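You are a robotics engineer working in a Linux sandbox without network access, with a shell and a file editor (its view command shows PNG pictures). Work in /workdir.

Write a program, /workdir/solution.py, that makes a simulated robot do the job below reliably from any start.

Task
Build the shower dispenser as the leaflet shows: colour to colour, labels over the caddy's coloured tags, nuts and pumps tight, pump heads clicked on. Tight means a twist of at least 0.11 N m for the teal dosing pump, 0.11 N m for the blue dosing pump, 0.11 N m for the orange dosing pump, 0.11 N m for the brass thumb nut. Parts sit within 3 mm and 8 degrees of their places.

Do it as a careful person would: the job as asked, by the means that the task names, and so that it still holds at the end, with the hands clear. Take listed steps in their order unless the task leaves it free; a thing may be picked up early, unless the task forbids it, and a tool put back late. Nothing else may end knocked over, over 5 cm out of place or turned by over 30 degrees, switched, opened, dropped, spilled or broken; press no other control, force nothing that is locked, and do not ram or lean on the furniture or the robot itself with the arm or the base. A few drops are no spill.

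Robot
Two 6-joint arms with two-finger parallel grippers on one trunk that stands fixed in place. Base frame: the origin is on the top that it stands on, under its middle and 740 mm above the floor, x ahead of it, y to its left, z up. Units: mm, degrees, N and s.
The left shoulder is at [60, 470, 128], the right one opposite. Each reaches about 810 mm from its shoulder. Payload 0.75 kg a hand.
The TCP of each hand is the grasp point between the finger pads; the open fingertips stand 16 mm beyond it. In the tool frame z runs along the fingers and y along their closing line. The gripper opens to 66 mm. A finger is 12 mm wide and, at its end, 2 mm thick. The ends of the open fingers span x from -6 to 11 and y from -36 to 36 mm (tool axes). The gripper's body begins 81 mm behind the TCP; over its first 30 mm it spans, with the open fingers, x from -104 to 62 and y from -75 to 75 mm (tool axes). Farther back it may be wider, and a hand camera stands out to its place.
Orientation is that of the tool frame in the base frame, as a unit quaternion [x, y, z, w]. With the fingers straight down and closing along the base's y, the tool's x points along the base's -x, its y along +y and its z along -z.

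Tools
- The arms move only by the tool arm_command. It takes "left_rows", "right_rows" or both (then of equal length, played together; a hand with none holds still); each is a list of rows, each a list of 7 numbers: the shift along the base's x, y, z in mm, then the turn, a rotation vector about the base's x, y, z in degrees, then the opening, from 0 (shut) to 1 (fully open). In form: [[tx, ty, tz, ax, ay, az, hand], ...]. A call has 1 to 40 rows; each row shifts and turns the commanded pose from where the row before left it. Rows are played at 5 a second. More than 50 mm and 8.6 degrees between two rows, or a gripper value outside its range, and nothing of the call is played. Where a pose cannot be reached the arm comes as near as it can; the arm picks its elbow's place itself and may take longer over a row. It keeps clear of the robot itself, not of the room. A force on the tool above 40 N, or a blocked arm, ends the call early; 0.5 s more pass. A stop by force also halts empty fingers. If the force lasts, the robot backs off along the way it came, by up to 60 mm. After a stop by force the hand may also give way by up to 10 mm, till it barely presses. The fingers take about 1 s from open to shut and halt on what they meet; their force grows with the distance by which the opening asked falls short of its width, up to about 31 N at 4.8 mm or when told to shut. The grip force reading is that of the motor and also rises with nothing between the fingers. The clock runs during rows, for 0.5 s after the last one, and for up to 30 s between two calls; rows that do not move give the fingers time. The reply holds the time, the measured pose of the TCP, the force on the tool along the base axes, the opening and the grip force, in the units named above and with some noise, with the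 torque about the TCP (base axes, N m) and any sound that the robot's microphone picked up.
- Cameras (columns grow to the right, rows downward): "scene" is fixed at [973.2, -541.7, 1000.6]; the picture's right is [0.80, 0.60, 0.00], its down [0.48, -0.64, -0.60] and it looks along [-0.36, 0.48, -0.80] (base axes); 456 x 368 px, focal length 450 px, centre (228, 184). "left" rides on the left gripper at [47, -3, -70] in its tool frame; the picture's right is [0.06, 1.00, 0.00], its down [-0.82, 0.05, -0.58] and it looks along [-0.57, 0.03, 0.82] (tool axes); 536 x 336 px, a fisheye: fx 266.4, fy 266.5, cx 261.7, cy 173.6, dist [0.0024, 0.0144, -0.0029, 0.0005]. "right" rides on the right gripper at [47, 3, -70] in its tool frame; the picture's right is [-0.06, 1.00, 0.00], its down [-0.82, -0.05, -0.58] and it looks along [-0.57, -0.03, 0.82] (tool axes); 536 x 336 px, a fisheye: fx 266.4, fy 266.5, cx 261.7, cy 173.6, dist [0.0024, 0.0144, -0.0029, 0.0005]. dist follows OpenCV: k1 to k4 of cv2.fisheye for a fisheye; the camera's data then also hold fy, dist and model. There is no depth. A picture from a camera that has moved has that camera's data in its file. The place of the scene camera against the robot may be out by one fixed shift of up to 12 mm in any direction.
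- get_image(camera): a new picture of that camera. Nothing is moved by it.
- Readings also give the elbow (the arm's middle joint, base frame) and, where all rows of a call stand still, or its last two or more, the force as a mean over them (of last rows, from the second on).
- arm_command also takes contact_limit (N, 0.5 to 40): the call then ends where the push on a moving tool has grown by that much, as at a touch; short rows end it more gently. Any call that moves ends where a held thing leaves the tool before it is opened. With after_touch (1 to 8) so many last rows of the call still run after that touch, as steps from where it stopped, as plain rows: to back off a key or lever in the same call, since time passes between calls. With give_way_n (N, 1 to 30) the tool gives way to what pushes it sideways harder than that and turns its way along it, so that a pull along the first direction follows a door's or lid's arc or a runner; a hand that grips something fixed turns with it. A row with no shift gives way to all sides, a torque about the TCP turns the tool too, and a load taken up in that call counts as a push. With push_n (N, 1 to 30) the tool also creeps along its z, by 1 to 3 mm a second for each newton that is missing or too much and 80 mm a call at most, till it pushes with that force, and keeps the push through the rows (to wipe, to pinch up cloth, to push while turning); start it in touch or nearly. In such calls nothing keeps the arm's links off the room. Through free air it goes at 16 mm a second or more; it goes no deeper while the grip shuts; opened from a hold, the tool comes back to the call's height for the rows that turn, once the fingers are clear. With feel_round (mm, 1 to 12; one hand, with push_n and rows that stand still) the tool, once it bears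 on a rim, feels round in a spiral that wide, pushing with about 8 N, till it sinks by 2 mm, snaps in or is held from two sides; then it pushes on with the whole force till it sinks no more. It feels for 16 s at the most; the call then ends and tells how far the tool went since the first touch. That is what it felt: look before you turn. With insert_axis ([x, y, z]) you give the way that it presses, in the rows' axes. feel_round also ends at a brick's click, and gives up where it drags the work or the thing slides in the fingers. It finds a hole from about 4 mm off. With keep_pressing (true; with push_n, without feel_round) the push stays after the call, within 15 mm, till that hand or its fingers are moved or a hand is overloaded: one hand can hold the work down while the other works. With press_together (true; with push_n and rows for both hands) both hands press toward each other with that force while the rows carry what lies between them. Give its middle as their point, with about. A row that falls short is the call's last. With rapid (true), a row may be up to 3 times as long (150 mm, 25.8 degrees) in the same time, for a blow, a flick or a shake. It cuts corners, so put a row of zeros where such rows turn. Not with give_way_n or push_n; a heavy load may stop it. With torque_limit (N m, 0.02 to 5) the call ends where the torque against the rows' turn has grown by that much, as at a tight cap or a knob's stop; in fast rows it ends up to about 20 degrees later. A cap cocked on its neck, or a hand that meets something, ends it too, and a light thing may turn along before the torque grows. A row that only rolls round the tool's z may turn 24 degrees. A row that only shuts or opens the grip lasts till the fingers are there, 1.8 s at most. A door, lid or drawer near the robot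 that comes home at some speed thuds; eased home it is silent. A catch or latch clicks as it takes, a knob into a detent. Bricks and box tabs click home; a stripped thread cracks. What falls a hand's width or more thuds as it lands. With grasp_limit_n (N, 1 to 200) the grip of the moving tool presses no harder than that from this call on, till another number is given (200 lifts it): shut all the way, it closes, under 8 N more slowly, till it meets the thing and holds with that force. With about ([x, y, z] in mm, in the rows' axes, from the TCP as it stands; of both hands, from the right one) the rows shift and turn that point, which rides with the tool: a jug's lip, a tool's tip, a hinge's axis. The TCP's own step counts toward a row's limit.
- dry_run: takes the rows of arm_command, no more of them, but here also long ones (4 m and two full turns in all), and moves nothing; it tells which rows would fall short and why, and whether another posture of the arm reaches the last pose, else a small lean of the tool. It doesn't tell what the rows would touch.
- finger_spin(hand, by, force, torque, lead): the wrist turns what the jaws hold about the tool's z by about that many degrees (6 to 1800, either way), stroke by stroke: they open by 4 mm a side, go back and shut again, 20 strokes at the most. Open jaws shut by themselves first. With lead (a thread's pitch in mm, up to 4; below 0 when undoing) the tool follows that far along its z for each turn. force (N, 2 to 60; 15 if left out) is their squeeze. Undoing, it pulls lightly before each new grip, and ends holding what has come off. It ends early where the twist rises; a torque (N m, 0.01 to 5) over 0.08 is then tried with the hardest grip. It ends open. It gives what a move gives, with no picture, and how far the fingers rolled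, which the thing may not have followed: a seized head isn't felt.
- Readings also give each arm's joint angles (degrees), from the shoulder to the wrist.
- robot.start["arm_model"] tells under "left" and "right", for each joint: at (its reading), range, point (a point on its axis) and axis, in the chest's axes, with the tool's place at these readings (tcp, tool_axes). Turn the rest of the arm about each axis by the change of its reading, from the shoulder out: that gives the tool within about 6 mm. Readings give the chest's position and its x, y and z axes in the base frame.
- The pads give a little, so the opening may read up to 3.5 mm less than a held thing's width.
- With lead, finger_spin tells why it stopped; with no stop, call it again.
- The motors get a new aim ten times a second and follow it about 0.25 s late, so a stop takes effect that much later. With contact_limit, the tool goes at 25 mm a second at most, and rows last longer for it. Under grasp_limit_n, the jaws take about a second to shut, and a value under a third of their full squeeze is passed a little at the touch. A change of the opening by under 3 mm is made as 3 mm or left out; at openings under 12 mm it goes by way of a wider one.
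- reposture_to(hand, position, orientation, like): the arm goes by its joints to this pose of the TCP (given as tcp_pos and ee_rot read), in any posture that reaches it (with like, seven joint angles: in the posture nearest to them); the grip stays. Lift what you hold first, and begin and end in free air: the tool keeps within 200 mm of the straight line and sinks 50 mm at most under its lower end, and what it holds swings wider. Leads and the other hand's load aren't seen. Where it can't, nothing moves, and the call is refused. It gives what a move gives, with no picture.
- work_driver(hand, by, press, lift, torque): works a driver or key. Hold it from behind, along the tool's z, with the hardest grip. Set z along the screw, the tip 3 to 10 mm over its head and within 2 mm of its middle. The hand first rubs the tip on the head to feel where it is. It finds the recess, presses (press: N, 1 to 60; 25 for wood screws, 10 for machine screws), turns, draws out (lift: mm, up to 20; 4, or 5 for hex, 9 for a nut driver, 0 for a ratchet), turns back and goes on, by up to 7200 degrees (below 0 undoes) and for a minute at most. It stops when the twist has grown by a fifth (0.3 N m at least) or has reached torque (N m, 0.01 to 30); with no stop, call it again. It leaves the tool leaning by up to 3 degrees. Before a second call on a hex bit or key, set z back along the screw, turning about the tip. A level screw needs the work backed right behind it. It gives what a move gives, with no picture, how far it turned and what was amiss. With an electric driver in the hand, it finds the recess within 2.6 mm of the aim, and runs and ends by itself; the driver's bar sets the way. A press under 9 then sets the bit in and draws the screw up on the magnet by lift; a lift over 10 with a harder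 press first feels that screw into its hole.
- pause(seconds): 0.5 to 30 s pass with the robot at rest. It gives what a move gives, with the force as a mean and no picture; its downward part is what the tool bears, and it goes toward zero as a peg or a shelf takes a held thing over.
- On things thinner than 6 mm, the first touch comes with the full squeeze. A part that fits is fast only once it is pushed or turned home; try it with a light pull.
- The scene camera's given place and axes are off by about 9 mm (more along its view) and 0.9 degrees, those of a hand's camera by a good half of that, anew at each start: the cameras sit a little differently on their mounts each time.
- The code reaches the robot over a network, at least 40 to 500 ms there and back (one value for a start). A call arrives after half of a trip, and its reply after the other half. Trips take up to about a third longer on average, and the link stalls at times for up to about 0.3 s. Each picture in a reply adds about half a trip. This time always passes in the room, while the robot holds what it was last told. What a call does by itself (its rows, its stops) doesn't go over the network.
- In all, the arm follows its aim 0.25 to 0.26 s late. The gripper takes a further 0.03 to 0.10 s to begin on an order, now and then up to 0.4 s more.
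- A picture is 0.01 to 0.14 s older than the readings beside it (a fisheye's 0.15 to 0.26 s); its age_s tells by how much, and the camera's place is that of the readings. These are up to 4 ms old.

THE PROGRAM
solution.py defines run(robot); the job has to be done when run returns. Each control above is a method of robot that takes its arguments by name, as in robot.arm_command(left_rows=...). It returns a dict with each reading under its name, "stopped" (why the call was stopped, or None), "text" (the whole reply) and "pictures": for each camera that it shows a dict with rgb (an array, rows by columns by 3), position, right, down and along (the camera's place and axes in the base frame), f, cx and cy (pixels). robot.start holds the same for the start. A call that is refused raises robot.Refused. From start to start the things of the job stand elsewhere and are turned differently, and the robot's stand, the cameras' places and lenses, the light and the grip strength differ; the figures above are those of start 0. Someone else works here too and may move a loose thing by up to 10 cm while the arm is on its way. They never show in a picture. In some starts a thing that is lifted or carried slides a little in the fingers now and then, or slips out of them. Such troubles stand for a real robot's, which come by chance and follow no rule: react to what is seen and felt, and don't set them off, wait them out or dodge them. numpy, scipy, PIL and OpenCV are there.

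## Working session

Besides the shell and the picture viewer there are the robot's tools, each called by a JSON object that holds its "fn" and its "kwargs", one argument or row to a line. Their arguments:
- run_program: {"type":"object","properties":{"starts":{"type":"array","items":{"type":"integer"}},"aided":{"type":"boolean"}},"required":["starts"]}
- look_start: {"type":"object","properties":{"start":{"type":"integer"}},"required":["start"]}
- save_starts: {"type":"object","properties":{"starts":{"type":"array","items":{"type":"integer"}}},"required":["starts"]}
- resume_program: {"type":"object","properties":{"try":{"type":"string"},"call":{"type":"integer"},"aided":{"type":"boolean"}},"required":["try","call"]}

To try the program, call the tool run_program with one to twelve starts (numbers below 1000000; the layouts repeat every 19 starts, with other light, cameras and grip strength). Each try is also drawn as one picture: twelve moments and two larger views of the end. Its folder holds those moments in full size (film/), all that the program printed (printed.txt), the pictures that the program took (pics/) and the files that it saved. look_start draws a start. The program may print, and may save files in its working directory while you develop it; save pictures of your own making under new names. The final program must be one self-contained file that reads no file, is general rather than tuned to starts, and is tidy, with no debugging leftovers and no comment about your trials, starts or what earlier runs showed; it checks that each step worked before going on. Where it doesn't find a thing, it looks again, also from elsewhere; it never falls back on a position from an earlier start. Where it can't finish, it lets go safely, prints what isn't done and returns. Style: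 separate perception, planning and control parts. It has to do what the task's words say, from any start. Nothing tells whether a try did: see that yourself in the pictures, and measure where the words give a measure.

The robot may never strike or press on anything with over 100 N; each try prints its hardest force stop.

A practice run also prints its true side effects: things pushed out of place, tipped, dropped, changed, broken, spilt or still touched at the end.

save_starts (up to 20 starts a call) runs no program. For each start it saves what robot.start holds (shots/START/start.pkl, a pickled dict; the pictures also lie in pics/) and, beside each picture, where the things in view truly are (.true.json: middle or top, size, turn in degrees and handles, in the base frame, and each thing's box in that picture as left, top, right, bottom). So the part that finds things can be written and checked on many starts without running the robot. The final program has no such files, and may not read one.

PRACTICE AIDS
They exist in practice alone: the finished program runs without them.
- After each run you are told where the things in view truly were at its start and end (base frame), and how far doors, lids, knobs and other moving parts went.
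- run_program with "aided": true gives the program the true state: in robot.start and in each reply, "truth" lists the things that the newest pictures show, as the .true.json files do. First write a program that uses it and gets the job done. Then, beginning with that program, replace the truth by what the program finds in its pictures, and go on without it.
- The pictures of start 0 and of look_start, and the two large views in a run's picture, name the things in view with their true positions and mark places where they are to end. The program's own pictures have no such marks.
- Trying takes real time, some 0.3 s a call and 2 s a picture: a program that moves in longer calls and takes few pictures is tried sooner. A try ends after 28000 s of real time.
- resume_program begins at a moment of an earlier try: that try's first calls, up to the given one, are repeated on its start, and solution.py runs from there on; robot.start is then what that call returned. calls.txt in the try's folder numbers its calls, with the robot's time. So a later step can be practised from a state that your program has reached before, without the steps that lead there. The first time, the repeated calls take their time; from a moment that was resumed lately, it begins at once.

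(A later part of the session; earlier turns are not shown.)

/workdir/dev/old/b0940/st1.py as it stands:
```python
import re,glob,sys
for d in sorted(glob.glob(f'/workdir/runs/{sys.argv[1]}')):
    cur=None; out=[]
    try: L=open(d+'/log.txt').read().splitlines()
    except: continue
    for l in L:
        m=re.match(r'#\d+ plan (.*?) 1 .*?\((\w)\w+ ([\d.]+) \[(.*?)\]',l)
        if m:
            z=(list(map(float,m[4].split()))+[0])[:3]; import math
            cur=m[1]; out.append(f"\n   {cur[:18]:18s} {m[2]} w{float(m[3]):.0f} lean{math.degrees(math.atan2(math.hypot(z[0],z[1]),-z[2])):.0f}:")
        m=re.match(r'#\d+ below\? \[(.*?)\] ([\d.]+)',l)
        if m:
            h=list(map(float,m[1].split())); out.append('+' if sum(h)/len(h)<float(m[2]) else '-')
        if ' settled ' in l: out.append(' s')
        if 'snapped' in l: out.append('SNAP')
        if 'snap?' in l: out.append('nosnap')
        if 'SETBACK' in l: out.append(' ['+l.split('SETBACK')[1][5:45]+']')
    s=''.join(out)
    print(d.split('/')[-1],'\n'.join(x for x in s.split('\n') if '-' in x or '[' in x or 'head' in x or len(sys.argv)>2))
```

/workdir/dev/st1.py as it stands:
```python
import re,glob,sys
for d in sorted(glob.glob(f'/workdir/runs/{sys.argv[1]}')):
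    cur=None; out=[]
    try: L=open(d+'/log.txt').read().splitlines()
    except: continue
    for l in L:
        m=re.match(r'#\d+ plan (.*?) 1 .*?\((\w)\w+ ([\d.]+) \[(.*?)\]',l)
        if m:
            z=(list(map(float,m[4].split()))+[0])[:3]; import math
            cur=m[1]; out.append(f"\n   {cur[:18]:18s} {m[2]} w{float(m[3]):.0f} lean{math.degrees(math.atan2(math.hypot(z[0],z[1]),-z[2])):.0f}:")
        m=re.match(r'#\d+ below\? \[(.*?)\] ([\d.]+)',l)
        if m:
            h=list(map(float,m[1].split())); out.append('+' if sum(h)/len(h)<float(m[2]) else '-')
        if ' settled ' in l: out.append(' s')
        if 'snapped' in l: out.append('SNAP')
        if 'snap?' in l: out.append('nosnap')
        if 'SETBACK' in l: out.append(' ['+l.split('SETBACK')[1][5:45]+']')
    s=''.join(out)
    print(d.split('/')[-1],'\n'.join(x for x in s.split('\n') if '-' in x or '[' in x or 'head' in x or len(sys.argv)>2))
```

{"fn": "run_program", "kwargs": {
  "starts": [380,381,383,388],
  "aided": true
}}

```text
start 380: the program ran to its end; ended at 1859 s after 792 calls; force stops 0; side effects: none; picture: runs/032_start380/film.png
truly, at the start (base frame, mm): dispenser caddy middle [489.0, 51.0, 64.0], turned 79.0 degrees; teal pump bottle middle [588.0, -236.0, 65.0], turned 80.0 degrees; blue pump bottle middle [507.0, -221.0, 65.0], turned 80.0 degrees; orange pump bottle middle [427.0, -206.0, 65.0], turned 80.0 degrees; locking bar middle [497.0, -341.0, 19.0], turned 170.0 degrees; teal dosing pump middle [459.0, 558.0, 15.0], turned 58.0 degrees; teal pump head middle [508.0, 314.0, 13.0], turned 92.0 degrees; blue dosing pump middle [414.0, 271.0, 25.0], turned 87.0 degrees; blue pump head middle [464.0, 378.0, 13.0], turned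 -140.0 degrees; orange dosing pump middle [324.0, 250.0, 15.0], turned 55.0 degrees; orange pump head middle [513.0, 441.0, 13.0], turned -89.0 degrees; brass thumb nut middle [577.0, 342.0, 12.0], turned 92.0 degrees; brass thumb nut middle [574.0, 422.0, 12.0], turned 92.0 degrees; dispenser leaflet middle [180.0, 50.0, 133.0], turned 92.0 degrees; pump parts tray middle [501.0, 380.0, 49.0], turned 92.0 degrees; pump bottle tray middle [510.0, -273.0, 8.0], turned 80.0 degrees
truly, at the end (base frame, mm): dispenser caddy middle [330.0, 49.0, 64.0], turned 87.0 degrees; teal pump bottle middle [327.0, -17.0, 70.0], turned 87.0 degrees; blue pump bottle middle [330.0, 49.0, 70.0], turned 86.0 degrees; orange pump bottle middle [333.0, 115.0, 70.0], turned 87.0 degrees; locking bar middle [331.0, 48.0, 113.0], turned -93.0 degrees; teal dosing pump middle [327.0, -17.0, 93.0], turned -91.0 degrees; teal pump head middle [337.0, -17.0, 156.0], turned 87.0 degrees; blue dosing pump middle [330.0, 49.0, 93.0], turned 50.0 degrees; blue pump head middle [340.0, 49.0, 156.0], turned 87.0 degrees; orange dosing pump middle [333.0, 115.0, 93.0], turned 41.0 degrees; orange pump head middle [343.0, 114.0, 156.0], turned 86.0 degrees; brass thumb nut middle [336.0, 167.0, 124.0], turned -164.0 degrees; brass thumb nut middle [325.0, -69.0, 124.0], turned -41.0 degrees; pump parts tray middle [510.0, 381.0, 49.0], turned 93.0 degrees; pump bottle tray middle [510.0, -273.0, 8.0], turned 80.0 degrees
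The dispenser is built.

start 381: the program ran to its end; ended at 1642 s after 770 calls; force stops 0; side effects: none; picture: runs/032_start381/film.png
truly, at the start (base frame, mm): dispenser caddy middle [488.0, 8.0, 64.0], turned 77.0 degrees; teal pump bottle middle [591.0, -323.0, 65.0], turned 73.0 degrees; blue pump bottle middle [513.0, -299.0, 65.0], turned 73.0 degrees; orange pump bottle middle [434.0, -275.0, 65.0], turned 73.0 degrees; locking bar middle [489.0, -418.0, 19.0], turned 163.0 degrees; teal dosing pump middle [311.0, 346.0, 15.0], turned 96.0 degrees; teal pump head middle [515.0, 254.0, 13.0], turned 90.0 degrees; blue dosing pump middle [339.0, 365.0, 15.0], turned -83.0 degrees; blue pump head middle [520.0, 336.0, 13.0], turned -31.0 degrees; orange dosing pump middle [352.0, 194.0, 15.0], turned -20.0 degrees; orange pump head middle [485.0, 421.0, 13.0], turned 150.0 degrees; brass thumb nut middle [585.0, 280.0, 12.0], turned 90.0 degrees; brass thumb nut middle [585.0, 360.0, 12.0], turned 90.0 degrees; dispenser leaflet middle [160.0, 3.0, 133.0], turned 91.0 degrees; pump parts tray middle [510.0, 320.0, 49.0], turned 90.0 degrees; pump bottle tray middle [509.0, -351.0, 8.0], turned 73.0 degrees
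truly, at the end (base frame, mm): dispenser caddy middle [327.0, 43.0, 64.0], turned 81.0 degrees; teal pump bottle middle [316.0, -22.0, 70.0], turned 80.0 degrees; blue pump bottle middle [327.0, 44.0, 70.0], turned 81.0 degrees; orange pump bottle middle [337.0, 108.0, 70.0], turned 81.0 degrees; locking bar middle [326.0, 44.0, 113.0], turned -99.0 degrees; teal dosing pump middle [316.0, -22.0, 93.0], turned 81.0 degrees; teal pump head middle [326.0, -24.0, 156.0], turned 80.0 degrees; blue dosing pump middle [327.0, 44.0, 93.0], turned 20.0 degrees; blue pump head middle [336.0, 41.0, 156.0], turned 78.0 degrees; orange dosing pump middle [337.0, 108.0, 93.0], turned 84.0 degrees; orange pump head middle [347.0, 106.0, 156.0], turned 81.0 degrees; brass thumb nut middle [308.0, -73.0, 124.0], turned 65.0 degrees; brass thumb nut middle [345.0, 160.0, 124.0], turned 142.0 degrees; pump parts tray middle [512.0, 319.0, 49.0], turned 90.0 degrees; pump bottle tray middle [509.0, -351.0, 8.0], turned 73.0 degrees
Setback: the teal pump is not where it was.
The dispenser is built.

start 383: the program ran to its end; ended at 1478 s after 740 calls; force stops 0; side effects: none; picture: runs/032_start383/film.png
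truly, at the start (base frame, mm): dispenser caddy middle [480.0, -17.0, 64.0], turned 90.0 degrees; teal pump bottle middle [590.0, -295.0, 65.0], turned 93.0 degrees; blue pump bottle middle [508.0, -300.0, 65.0], turned 93.0 degrees; orange pump bottle middle [426.0, -305.0, 65.0], turned 93.0 degrees; locking bar middle [527.0, -419.0, 19.0], turned -177.0 degrees; teal dosing pump middle [398.0, 454.0, 15.0], turned -8.0 degrees; teal pump head middle [515.0, 254.0, 13.0], turned 90.0 degrees; blue dosing pump middle [344.0, 399.0, 15.0], turned 7.0 degrees; blue pump head middle [535.0, 308.0, 13.0], turned -40.0 degrees; orange dosing pump middle [351.0, 336.0, 15.0], turned -35.0 degrees; orange pump head middle [517.0, 379.0, 13.0], turned 126.0 degrees; brass thumb nut middle [585.0, 280.0, 12.0], turned 90.0 degrees; brass thumb nut middle [585.0, 360.0, 12.0], turned 90.0 degrees; pump parts tray middle [510.0, 320.0, 49.0], turned 90.0 degrees; dispenser leaflet middle [181.0, 31.0, 133.0], turned 84.0 degrees; pump bottle tray middle [523.0, -349.0, 8.0], turned 93.0 degrees
truly, at the end (base frame, mm): dispenser caddy middle [334.0, 41.0, 64.0], turned 77.0 degrees; teal pump bottle middle [319.0, -23.0, 70.0], turned 77.0 degrees; blue pump bottle middle [334.0, 41.0, 70.0], turned 77.0 degrees; orange pump bottle middle [349.0, 106.0, 70.0], turned 76.0 degrees; locking bar middle [335.0, 42.0, 113.0], turned -103.0 degrees; teal dosing pump middle [319.0, -23.0, 93.0], turned 32.0 degrees; teal pump head middle [329.0, -25.0, 156.0], turned 77.0 degrees; blue dosing pump middle [334.0, 41.0, 93.0], turned 47.0 degrees; blue pump head middle [344.0, 39.0, 156.0], turned 77.0 degrees; orange dosing pump middle [349.0, 106.0, 93.0], turned 90.0 degrees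; orange pump head middle [359.0, 103.0, 156.0], turned 77.0 degrees; brass thumb nut middle [308.0, -74.0, 124.0], turned -89.0 degrees; brass thumb nut middle [360.0, 156.0, 124.0], turned 163.0 degrees; pump parts tray middle [509.0, 320.0, 49.0], turned 90.0 degrees; pump bottle tray middle [523.0, -349.0, 8.0], turned 93.0 degrees
The dispenser is built.

start 388: the program ran to its end; ended at 1414 s after 713 calls; force stops 0; side effects: none; picture: runs/032_start388/film.png
truly, at the start (base frame, mm): dispenser caddy middle [449.0, -5.0, 64.0], turned 77.0 degrees; teal pump bottle middle [612.0, -295.0, 65.0], turned 82.0 degrees; blue pump bottle middle [531.0, -284.0, 65.0], turned 82.0 degrees; orange pump bottle middle [450.0, -272.0, 65.0], turned 82.0 degrees; locking bar middle [526.0, -404.0, 19.0], turned 172.0 degrees; teal dosing pump middle [684.0, 80.0, 15.0], turned 77.0 degrees; teal pump head middle [530.0, 260.0, 13.0], turned 92.0 degrees; blue dosing pump middle [653.0, 395.0, 19.0], turned -25.0 degrees; blue pump head middle [474.0, 358.0, 13.0], turned -18.0 degrees; orange dosing pump middle [538.0, 449.0, 15.0], turned 44.0 degrees; orange pump head middle [525.0, 392.0, 13.0], turned 92.0 degrees; brass thumb nut middle [598.0, 288.0, 12.0], turned 92.0 degrees; brass thumb nut middle [596.0, 368.0, 12.0], turned 92.0 degrees; pump parts tray middle [522.0, 326.0, 49.0], turned 92.0 degrees; pump bottle tray middle [536.0, -335.0, 8.0], turned 82.0 degrees
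truly, at the end (base frame, mm): dispenser caddy middle [326.0, 43.0, 64.0], turned 93.0 degrees; teal pump bottle middle [330.0, -23.0, 70.0], turned 93.0 degrees; blue pump bottle middle [326.0, 43.0, 70.0], turned 93.0 degrees; orange pump bottle middle [323.0, 109.0, 70.0], turned 93.0 degrees; locking bar middle [327.0, 44.0, 113.0], turned 93.0 degrees; teal dosing pump middle [330.0, -23.0, 93.0], turned -71.0 degrees; teal pump head middle [340.0, -22.0, 156.0], turned 93.0 degrees; blue dosing pump middle [326.0, 43.0, 93.0], turned 62.0 degrees; blue pump head middle [336.0, 44.0, 156.0], turned 94.0 degrees; orange dosing pump middle [323.0, 109.0, 93.0], turned 152.0 degrees; orange pump head middle [333.0, 109.0, 156.0], turned 93.0 degrees; brass thumb nut middle [332.0, -75.0, 124.0], turned 25.0 degrees; brass thumb nut middle [320.0, 161.0, 124.0], turned 150.0 degrees; pump parts tray middle [522.0, 326.0, 49.0], turned 92.0 degrees; pump bottle tray middle [536.0, -335.0, 8.0], turned 82.0 degrees
Setback: the teal pump is not where it was.
The dispenser is built.
```

```bash
cd /workdir/dev; python st1.py '032_*' 2>&1 | tail -20 | cut -c1-200; grep -n "SETBACK" -B2 -A2 ../runs/032_*/log.txt | cut -c12-190
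```

```text
   teal pump head     l w44 lean18: s
   blue pump head     l w23 lean22: s
   orange pump head   l w23 lean0: s
032_start381    orange bottle      r w24 lean40: s-++
   first nut          l w26 lean19: s-+
   second nut         l w26 lean0: s+ [teal pump is not where it was]
   teal pump head     l w44 lean18: s
   blue pump head     l w23 lean11: s
   orange pump head   l w23 lean11: s
032_start383    blue bottle        r w24 lean11: s-- s++
   orange bottle      r w24 lean39: s-++
   teal pump head     l w44 lean18: s
   blue pump head     l w23 lean11: s
   orange pump head   l w23 lean0: s
032_start388    blue bottle        r w24 lean13: s-++
   second nut         l w27 lean0: s+ [teal pump is not where it was]
   teal pump          r w31 lean53:+ s-+
   teal pump head     l w24 lean19: s
   blue pump head     l w24 lean36: s
   orange pump head   l w24 lean0: s
_start381/log.txt-120-#413 plan teal pump 101 67.87 38.49 (left 9 [-0.9 -0.2 -0.3]) (left 32.40 [495.5 502.8])
_start381/log.txt-121-#415 seen teal pump left False [0.0 0.0 0.0 0.0 0.0 0.0] 0.00
_start381/log.txt:122:#415 SETBACK the teal pump is not where it was
_start381/log.txt-123-#424 relocate teal pump False 0.41 [277.9 198.6 15.9] [-0.8 -0.6 -0.0] || true [303.0, 220.0, 16.0] yaw 128.0 tilt 90
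_start381/log.txt-124-#424 plan blue pump 85 49.73 32.38 (left 9 [-0.9 0.0 -0.5]) (left 32.40 [304.5 367.8])

_start388/log.txt-113-#376 plan teal pump 4 inf 52.03 None (left 18.60 [559.0 45.0])
_start388/log.txt-114-#378 seen teal pump left False [0.0 0.0 0.0 0.0 0.0 0.0] 0.00
_start388/log.txt:115:#378 SETBACK the teal pump is not where it was
_start388/log.txt-116-#387 relocate teal pump False 0.55 [674.6 46.3 15.6] [-0.2 -1.0 0.0] || true [684.0, 80.0, 15.0] yaw 77.0 tilt 88
_start388/log.txt-117-#387 plan blue pump 100 19.66 inf (left 32.40 [-0.9 0.0 -0.5]) None
```

{"fn": "run_program", "kwargs": {
  "starts": [386,397,384,385],
  "aided": true
}}

```text
start 386: the program ran to its end; ended at 1720 s after 773 calls; force stops 0; side effects: none; picture: runs/033_start386/film.png
truly, at the start (base frame, mm): dispenser caddy middle [462.0, -5.0, 64.0], turned 104.0 degrees; teal pump bottle middle [565.0, -292.0, 65.0], turned 107.0 degrees; blue pump bottle middle [499.0, -313.0, 65.0], turned 25.0 degrees; orange pump bottle middle [408.0, -339.0, 65.0], turned 107.0 degrees; locking bar middle [533.0, -427.0, 19.0], turned -163.0 degrees; teal dosing pump middle [332.0, 174.0, 15.0], turned 108.0 degrees; teal pump head middle [515.0, 254.0, 13.0], turned 90.0 degrees; blue dosing pump middle [499.0, 475.0, 15.0], turned -174.0 degrees; blue pump head middle [501.0, 314.0, 13.0], turned 143.0 degrees; orange dosing pump middle [459.0, 143.0, 15.0], turned 1.0 degrees; orange pump head middle [536.0, 411.0, 13.0], turned 90.0 degrees; brass thumb nut middle [585.0, 280.0, 12.0], turned 90.0 degrees; brass thumb nut middle [585.0, 360.0, 12.0], turned 90.0 degrees; dispenser leaflet middle [171.0, -22.0, 133.0], turned 87.0 degrees; pump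 parts tray middle [510.0, 320.0, 49.0], turned 90.0 degrees; pump bottle tray middle [513.0, -360.0, 8.0], turned 107.0 degrees
truly, at the end (base frame, mm): dispenser caddy middle [330.0, 36.0, 64.0], turned 87.0 degrees; teal pump bottle middle [326.0, -30.0, 70.0], turned 87.0 degrees; blue pump bottle middle [329.0, 36.0, 70.0], turned 87.0 degrees; orange pump bottle middle [332.0, 102.0, 70.0], turned 87.0 degrees; locking bar middle [329.0, 36.0, 113.0], turned -93.0 degrees; teal dosing pump middle [326.0, -30.0, 93.0], turned 58.0 degrees; teal pump head middle [336.0, -31.0, 156.0], turned 88.0 degrees; blue dosing pump middle [329.0, 36.0, 93.0], turned 57.0 degrees; blue pump head middle [339.0, 36.0, 156.0], turned 88.0 degrees; orange dosing pump middle [332.0, 102.0, 93.0], turned -92.0 degrees; orange pump head middle [342.0, 102.0, 156.0], turned 87.0 degrees; brass thumb nut middle [335.0, 154.0, 124.0], turned -172.0 degrees; brass thumb nut middle [324.0, -82.0, 124.0], turned 38.0 degrees; pump parts tray middle [510.0, 320.0, 49.0], turned 90.0 degrees; pump bottle tray middle [513.0, -360.0, 8.0], turned 107.0 degrees
The dispenser is built.

start 397: the program ran to its end; ended at 1478 s after 769 calls; force stops 0; side effects: none; picture: runs/033_start397/film.png
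truly, at the start (base frame, mm): dispenser caddy middle [436.0, -6.0, 64.0], turned 86.0 degrees; teal pump bottle middle [586.0, -321.0, 65.0], turned 74.0 degrees; blue pump bottle middle [492.0, -314.0, 65.0], turned 97.0 degrees; orange pump bottle middle [429.0, -275.0, 65.0], turned 74.0 degrees; locking bar middle [485.0, -417.0, 19.0], turned 164.0 degrees; teal dosing pump middle [338.0, 351.0, 15.0], turned 101.0 degrees; teal pump head middle [527.0, 258.0, 13.0], turned 91.0 degrees; blue dosing pump middle [443.0, 457.0, 15.0], turned -91.0 degrees; blue pump head middle [518.0, 343.0, 13.0], turned -35.0 degrees; orange dosing pump middle [609.0, 210.0, 19.0], turned -131.0 degrees; orange pump head middle [505.0, 426.0, 13.0], turned 171.0 degrees; brass thumb nut middle [596.0, 286.0, 12.0], turned 91.0 degrees; brass thumb nut middle [594.0, 366.0, 12.0], turned 91.0 degrees; dispenser leaflet middle [198.0, -28.0, 133.0], turned 96.0 degrees; pump parts tray middle [520.0, 324.0, 49.0], turned 91.0 degrees; pump bottle tray middle [505.0, -350.0, 8.0], turned 74.0 degrees
truly, at the end (base frame, mm): dispenser caddy middle [351.0, 39.0, 64.0], turned 97.0 degrees; teal pump bottle middle [359.0, -26.0, 70.0], turned 96.0 degrees; blue pump bottle middle [351.0, 39.0, 70.0], turned 96.0 degrees; orange pump bottle middle [343.0, 105.0, 70.0], turned 96.0 degrees; locking bar middle [352.0, 39.0, 113.0], turned 97.0 degrees; teal dosing pump middle [359.0, -26.0, 93.0], turned 64.0 degrees; teal pump head middle [370.0, -25.0, 156.0], turned 97.0 degrees; blue dosing pump middle [351.0, 39.0, 93.0], turned 17.0 degrees; blue pump head middle [361.0, 41.0, 156.0], turned 97.0 degrees; orange dosing pump middle [343.0, 105.0, 93.0], turned 36.0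 degrees; orange pump head middle [354.0, 106.0, 156.0], turned 97.0 degrees; brass thumb nut middle [337.0, 156.0, 124.0], turned 178.0 degrees; brass thumb nut middle [366.0, -78.0, 124.0], turned 146.0 degrees; pump parts tray middle [520.0, 325.0, 49.0], turned 91.0 degrees; pump bottle tray middle [505.0, -350.0, 8.0], turned 74.0 degrees
The dispenser is built.

start 384: the program ran to its end; ended at 1640 s after 770 calls; force stops 0; side effects: none; picture: runs/033_start384/film.png
truly, at the start (base frame, mm): dispenser caddy middle [485.0, 0.0, 64.0], turned 90.0 degrees; teal pump bottle middle [580.0, -270.0, 65.0], turned 90.0 degrees; blue pump bottle middle [498.0, -301.0, 65.0], turned 169.0 degrees; orange pump bottle middle [416.0, -270.0, 65.0], turned 90.0 degrees; locking bar middle [510.0, -390.0, 19.0], turned 180.0 degrees; teal dosing pump middle [692.0, 209.0, 13.0], turned 57.0 degrees; teal pump head middle [515.0, 254.0, 13.0], turned 90.0 degrees; blue dosing pump middle [641.0, 310.0, 19.0], turned 133.0 degrees; blue pump head middle [463.0, 353.0, 13.0], turned -12.0 degrees; orange dosing pump middle [553.0, 196.0, 15.0], turned -134.0 degrees; orange pump head middle [515.0, 386.0, 13.0], turned 90.0 degrees; brass thumb nut middle [585.0, 280.0, 12.0], turned 90.0 degrees; brass thumb nut middle [585.0, 360.0, 12.0], turned 90.0 degrees; dispenser leaflet middle [180.0, 0.0, 133.0], turned 90.0 degrees; pump bottle tray middle [510.0, -320.0, 8.0], turned 90.0 degrees
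truly, at the end (base frame, mm): dispenser caddy middle [329.0, 39.0, 64.0], turned 84.0 degrees; teal pump bottle middle [323.0, -27.0, 70.0], turned 84.0 degrees; blue pump bottle middle [329.0, 39.0, 70.0], turned 84.0 degrees; orange pump bottle middle [336.0, 105.0, 70.0], turned 84.0 degrees; locking bar middle [329.0, 40.0, 113.0], turned 84.0 degrees; teal dosing pump middle [323.0, -27.0, 93.0], turned -45.0 degrees; teal pump head middle [333.0, -28.0, 156.0], turned 83.0 degrees; blue dosing pump middle [329.0, 39.0, 93.0], turned 99.0 degrees; blue pump head middle [340.0, 38.0, 156.0], turned 84.0 degrees; orange dosing pump middle [336.0, 105.0, 93.0], turned 80.0 degrees; orange pump head middle [346.0, 104.0, 156.0], turned 83.0 degrees; brass thumb nut middle [318.0, -79.0, 124.0], turned 0.0 degrees; brass thumb nut middle [341.0, 156.0, 124.0], turned 145.0 degrees; pump parts tray middle [510.0, 320.0, 49.0], turned 90.0 degrees; pump bottle tray middle [510.0, -320.0, 8.0], turned 90.0 degrees
Setback: the teal pump is not where it was.
The dispenser is built.

start 385: the program ran to its end; ended at 2109 s after 847 calls; force stops 1, the hardest at 46 N; side effects: none; picture: runs/033_start385/film.png
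truly, at the start (base frame, mm): dispenser caddy middle [489.0, -8.0, 64.0], turned 99.0 degrees; teal pump bottle middle [600.0, -311.0, 65.0], turned 93.0 degrees; blue pump bottle middle [503.0, -314.0, 65.0], turned -174.0 degrees; orange pump bottle middle [437.0, -319.0, 65.0], turned 93.0 degrees; locking bar middle [537.0, -434.0, 19.0], turned -177.0 degrees; teal dosing pump middle [560.0, 438.0, 19.0], turned 79.0 degrees; teal pump head middle [484.0, 258.0, 13.0], turned 75.0 degrees; blue dosing pump middle [370.0, 410.0, 19.0], turned -162.0 degrees; blue pump head middle [455.0, 337.0, 13.0], turned -48.0 degrees; orange dosing pump middle [584.0, 215.0, 20.0], turned 151.0 degrees; orange pump head middle [498.0, 418.0, 13.0], turned 166.0 degrees; brass thumb nut middle [558.0, 264.0, 12.0], turned 75.0 degrees; brass thumb nut middle [579.0, 342.0, 12.0], turned 75.0 degrees; pump parts tray middle [496.0, 323.0, 49.0], turned 75.0 degrees; dispenser leaflet middle [204.0, 15.0, 133.0], turned 89.0 degrees; pump bottle tray middle [533.0, -364.0, 8.0], turned 93.0 degrees
truly, at the end (base frame, mm): dispenser caddy middle [382.0, 408.0, 79.0], turned 134.0 degrees; teal pump bottle middle [428.0, 360.0, 78.0], turned 134.0 degrees; blue pump bottle middle [382.0, 407.0, 85.0], turned 134.0 degrees; orange pump bottle middle [337.0, 454.0, 92.0], turned 134.0 degrees; locking bar middle [384.0, 402.0, 127.0], turned -46.0 degrees; teal dosing pump middle [429.0, 357.0, 101.0], turned 104.0 degrees; blue dosing pump middle [383.0, 404.0, 108.0], turned 105.0 degrees; blue pump head middle [325.0, 506.0, 13.0], turned -35.0 degrees; orange dosing pump middle [312.0, 481.0, 91.0], turned -77.0 degrees; brass thumb nut middle [303.0, 485.0, 151.0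], turned -164.0 degrees; brass thumb nut middle [465.0, 316.0, 125.0], turned -43.0 degrees; pump parts tray middle [370.0, 503.0, 49.0], turned 88.0 degrees; pump bottle tray middle [533.0, -364.0, 8.0], turned 93.0 degrees
Setback: the orange pump does not go on.
Setback: the orange pump is not on the caddy.
Setback: the left arm was stopped (stopped in row 21 (left hand): the force on the tool passed its limit at 46 N (the readings are from after the stop); the commanded pose is now the measured one).
Setback: the orange pump cannot be found.
Setback: the orange pump cannot be found.
Setback: the caddy cannot be found.
Setback: the orange pump cannot be found.
Setback: the caddy cannot be found.
olution.py", line 2665, in attempt
    action(*arguments)
    ~~~~~~^^^^^^^^^^^^
  File "solution.py", line 2675, in work_on
    action(thing)
    ~~~~~~^^^^^^^
  File "solution.py", line 2622, in fit
    self.relocate(part)
    ~~~~~~~~~~~~~^^^^^^
  File "solution.py", line 2085, in relocate
    raise Setback(f"the {part.name} cannot be found")
<run_path>.Setback: the orange pump cannot be found

Not done: orange pump, teal pump head, blue pump head, orange pump head.
```

```bash
cd /workdir/dev; grep -n SETBACK ../runs/033_start385/log.txt 2>/dev/null || ls .. ; wc -l *.py | tail -40
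```

```text
194:#661 SETBACK the orange pump does not go on
212:#714 SETBACK the orange pump is not on the caddy
219:#732 SETBACK the left arm was stopped (stopped in row 21 (left hand): the force on the tool passed its limit at 46 N (the readings are from after the stop); the commanded pose is now the measured one)
222:#769 SETBACK the orange pump cannot be found
224:#794 SETBACK the orange pump cannot be found
225:#802 SETBACK the caddy cannot be found
227:#827 SETBACK the orange pump cannot be found
228:#835 SETBACK the caddy cannot be found
    16 tf1.py
    19 tg1.py
    11 tg10.py
    12 tg2.py
    21 tg3.py
    17 tg4.py
    24 tg5.py
     9 tg6.py
     7 tg7.py
    20 tg8.py
    27 tg9.py
    13 th1.py
   257 things.py
    57 things0.py
    16 ti1.py
     8 ti2.py
    23 ti3.py
    17 tj1.py
    15 tk1.py
    17 tm1.py
     7 tn1.py
    10 tn2.py
     7 tn3.py
    11 top.py
    12 tp1.py
    11 tp2.py
    10 tp3.py
     8 tp4.py
    16 tp5.py
    14 tp6.py
     4 tq1.py
    15 truthlib.py
    12 ts1.py
    10 ts2.py
    10 ts3.py
    13 tw1.py
     4 tx.py
    11 v1.py
     2 v2.py
  4829 total
```

```bash
cd /workdir/dev; sed -n 170,235p ../runs/033_start385/log.txt | cut -c1-260; wc -l geo.py kin.py shapes.py things.py room.py camera.py calib.py eyes.py plan.py grasp.py control.py job.py
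```

```text
#592 plan orange pump 1 0.21 inf (left 10.40 [-0.9 -0.2 -0.4]) None
#594 load True [8.2 1.9 -14.3 1.3 -1.2 -5.0] (0.44 0.16 0.49) 8.90
#596 load True [-3.0 -0.3 9.8 -0.8 7.8 3.0] (0.40 0.18 0.38) 8.70
#596 lookout [-11.4 -16.5 0.1] True [1.2 -0.1 -0.7 0.2 -0.0 0.1] 0.39
#600 below? [56.3] 78 [1.2 -0.4] 1.70 || true [ 65.4  -1.3 181.8] yaw -14 tilt 2 caddy [353.0, 25.0] 85.0
#604 settled 1 [-0.6 0.2 -2.8 0.2 0.5 -0.3] || true [ 65.3  -0.3 136.8] yaw -14 tilt 2 caddy [353.0, 25.0] 85.0
#606 SLID (0.30 0.32 0.56)
#606 load True [6.9 0.5 -8.9 -1.1 3.3 -2.5] (0.30 0.32 0.56) 8.70
#607 below? [7.5] 3.50 [1.1 2.7] 2.30 || true [ 66.4  -1.2 122.8] yaw -14 tilt 1 caddy [353.0, 25.0] 85.0
#610 below? [6.9] 3.50 [0.0 0.7] 7.50 || true [ 65.4  -1.3 122.8] yaw -13 tilt 1 caddy [353.0, 25.0] 85.0
#619 settled 3 [-0.3 -0.2 -3.6 0.3 -0.6 -0.3] || true [ 67.5  -3.1 125.8] yaw -12 tilt 8 caddy [353.0, 25.0] 85.0
#622 below? [7.6] 3.50 [0.0 -1.4] 13.40 || true [ 64.3  -0.4 122.8] yaw -11 tilt 1 caddy [353.0, 25.0] 85.0
#626 below? [6.5] 3.50 [0.7 0.2] 9.30 || true [ 65.3  -0.3 122.8] yaw -12 tilt 0 caddy [353.0, 25.0] 85.0
#629 load True [-1.6 0.9 0.1 -0.0 1.1 -2.8] (0.58 0.40) 8.60
#635 settled 3 [-0.6 -0.5 0.4 -0.6 -0.4 -0.0] || true [ 62.3  -0.6 131.8] yaw -13 tilt 3 caddy [353.0, 25.0] 85.0
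#637 load True [4.2 0.7 -7.0 -1.1 -2.2 0.7] (0.36 0.24 0.38) 8.60
#638 below? [17.6] 3.50 [-0.7 0.0] 14.70 || true [ 67.5  -3.1 129.8] yaw -11 tilt 10 caddy [353.0, 25.0] 85.0
#642 below? [16.3] 3.50 [-2.1 -1.2] 15.80 || true [ 67.6  -4.1 129.8] yaw -10 tilt 14 caddy [353.0, 25.0] 85.0
#649 held back [0.0 0.0 0.0 -1.2 -0.3 0.4]
#651 settled 1 [-1.7 -2.2 4.4 -0.2 0.8 0.3] || true [ 67.6  -4.1 130.8] yaw -8 tilt 12 caddy [353.0, 25.0] 85.0
#654 below? [16.7] 3.50 [-1.8 -4.6] 17.10 || true [ 67.5  -3.1 130.8] yaw -7 tilt 14 caddy [353.0, 25.0] 85.0
#657 SLID (0.26 0.30 0.53)
#657 load True [-3.6 -3.5 20.8 0.6 11.9 6.2] (0.26 0.30 0.53) 7.80
#658 below? [1.3] 3.50 [-8.7 -20.2] 14.60 || true [ 68.5  -3.  129.8] yaw -6 tilt 14 caddy [353.0, 25.0] 85.0
#661 SETBACK the orange pump does not go on
#671 plan orange pump 1 1000.00 inf (left 9.10 [-0.7 -0.2 -0.7]) None
#674 load True [-2.7 -0.7 3.6 -0.2 2.8 0.7] (0.49 0.36 0.52) 7.60
#676 load True [-4.5 0.4 6.4 0.0 -1.7 -0.6] (0.47 0.45 0.49) 7.60
#676 lookout [8.5 -18.1 0.0] True [0.9 -0.0 -0.6 0.2 0.2 0.2] 0.38
#680 below? [55.3] 78 [-0.3 0.2] 2.50 || true [ 88.5   9.7 199.8] yaw 42 tilt 20 caddy [353.0, 25.0] 85.0
#682 held back [-1.0 1.3 2.0 -1.8 0.9 0.0]
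#685 held back [-1.8 0.2 1.0 -1.9 2.3 0.9]
#687 settled 0 [2.5 -22.6 21.9 -2.2 -5.5 0.1] || true [ 71.5   9.  186.8] yaw 54 tilt 42 caddy [354.0, 38.0] 86.0
#689 load False [0.0 0.0 0.0 0.0 0.0 0.0] (0.13 0.11 0.25) 8.20
#690 below? [26.8] 3.50 [5.6 -37.3] 18.70 || true [ 65.6   7.6 179.8] yaw 60 tilt 51 caddy [354.0, 38.0] 86.0
#694 below? [5.6] 3.50 [-1.4 -28.9] 1.00 || true [ 73.1  16.1 161.8] yaw 61 tilt 55 caddy [354.0, 38.0] 86.0
#700 settled 0 [0.1 0.2 -2.5 0.1 0.2 0.1] || true [115.   19.1 169.8] yaw 60 tilt 58 caddy [354.0, 38.0] 86.0
#703 below? [-1.8] 3.50 [0.6 0.2] 2.20 || true [115.   19.1 157.8] yaw 60 tilt 58 caddy [354.0, 38.0] 86.0
#707 inspect orange pump 1 False [66.7 -0.0 123.0] -0.00 0.00 || true [105.1   2.3  48.8] yaw -15 tilt 90 caddy [354.0, 38.0] 86.0
#710 inspect orange pump 2 False [66.7 0.0 123.0] 0.00 0.00 || true [110.2   1.7  48.8] yaw 165 tilt 90 caddy [354.0, 38.0] 86.0
#714 inspect orange pump 3 False [66.7 0.0 123.0] -0.00 0.00 || true [103.    4.2  48.8] yaw -13 tilt 90 caddy [354.0, 38.0] 86.0
#714 measured orange pump False 0.22
#714 SETBACK the orange pump is not on the caddy
#723 relocate orange pump False 0.60 [327.9 153.0 24.0] [-1.0 0.3 0.0] || true [103.    4.2  48.8] yaw -13 tilt 90 caddy [354.0, 38.0] 86.0
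#723 plan orange pump 1 inf 110.12 None (left 4.30 [304.5 457.8])
#725 seen orange pump left True [0.7 0.6 0.6 0.0 0.1 -1.4] 0.00
#727 arrived [1.7 -1.3 1.3 0.0 -0.2 -0.0]
#729 gripped [1.0 -0.3 0.2 0.1 -0.2 0.0] 3.20 4.30
#731 load True [-7.2 -4.8 -5.1 -0.0 2.1 -3.3] (0.41 -0.11 0.38) 2.90
#732 SETBACK the left arm was stopped (stopped in row 21 (left hand): the force on the tool passed its limit at 46 N (the readings are from after the stop); the commanded pose is now the measured one)
#744 relocate orange pump False 0.00 False False || true [101.1  -0.4 114.8] yaw 149 tilt 45 caddy [382.0, 408.0] 134.0
#769 relocate orange pump True 0.00 False False || true [101.1  -0.4 114.8] yaw 149 tilt 45 caddy [382.0, 408.0] 134.0
#769 SETBACK the orange pump cannot be found
#794 relocate orange pump True 0.21 [324.3 -46.2 132.5] [-0.4 0.9 -0.2] || true [101.1  -0.4 114.8] yaw 149 tilt 45 caddy [382.0, 408.0] 134.0
#794 SETBACK the orange pump cannot be found
#802 SETBACK the caddy cannot be found
#827 relocate orange pump True 0.23 [344.2 152.5 130.1] [0.5 -0.8 0.0] || true [101.1  -0.4 114.8] yaw 149 tilt 45 caddy [382.0, 408.0] 134.0
#827 SETBACK the orange pump cannot be found
#835 SETBACK the caddy cannot be found
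#835 Traceback (most recent call last):
  File "solution.py", line 2810, in run
    try: j.build(); note('DONE')
         ~~~~~~~^^
  File "solution.py", line 2715, in build
    self.persist(self.fit, [part for part in parts if not part.done])
    ~~~~~~~~~~~~^^^^^^^^^^^^^^^^^^^^^^^^^^^^^^^^^^^^^^^^^^^^^^^^^^^^^
   135 geo.py
    81 kin.py
   102 shapes.py
   257 things.py
    70 room.py
   199 camera.py
   103 calib.py
   429 eyes.py
   151 plan.py
   221 grasp.py
   178 control.py
   788 job.py
  2714 total
```

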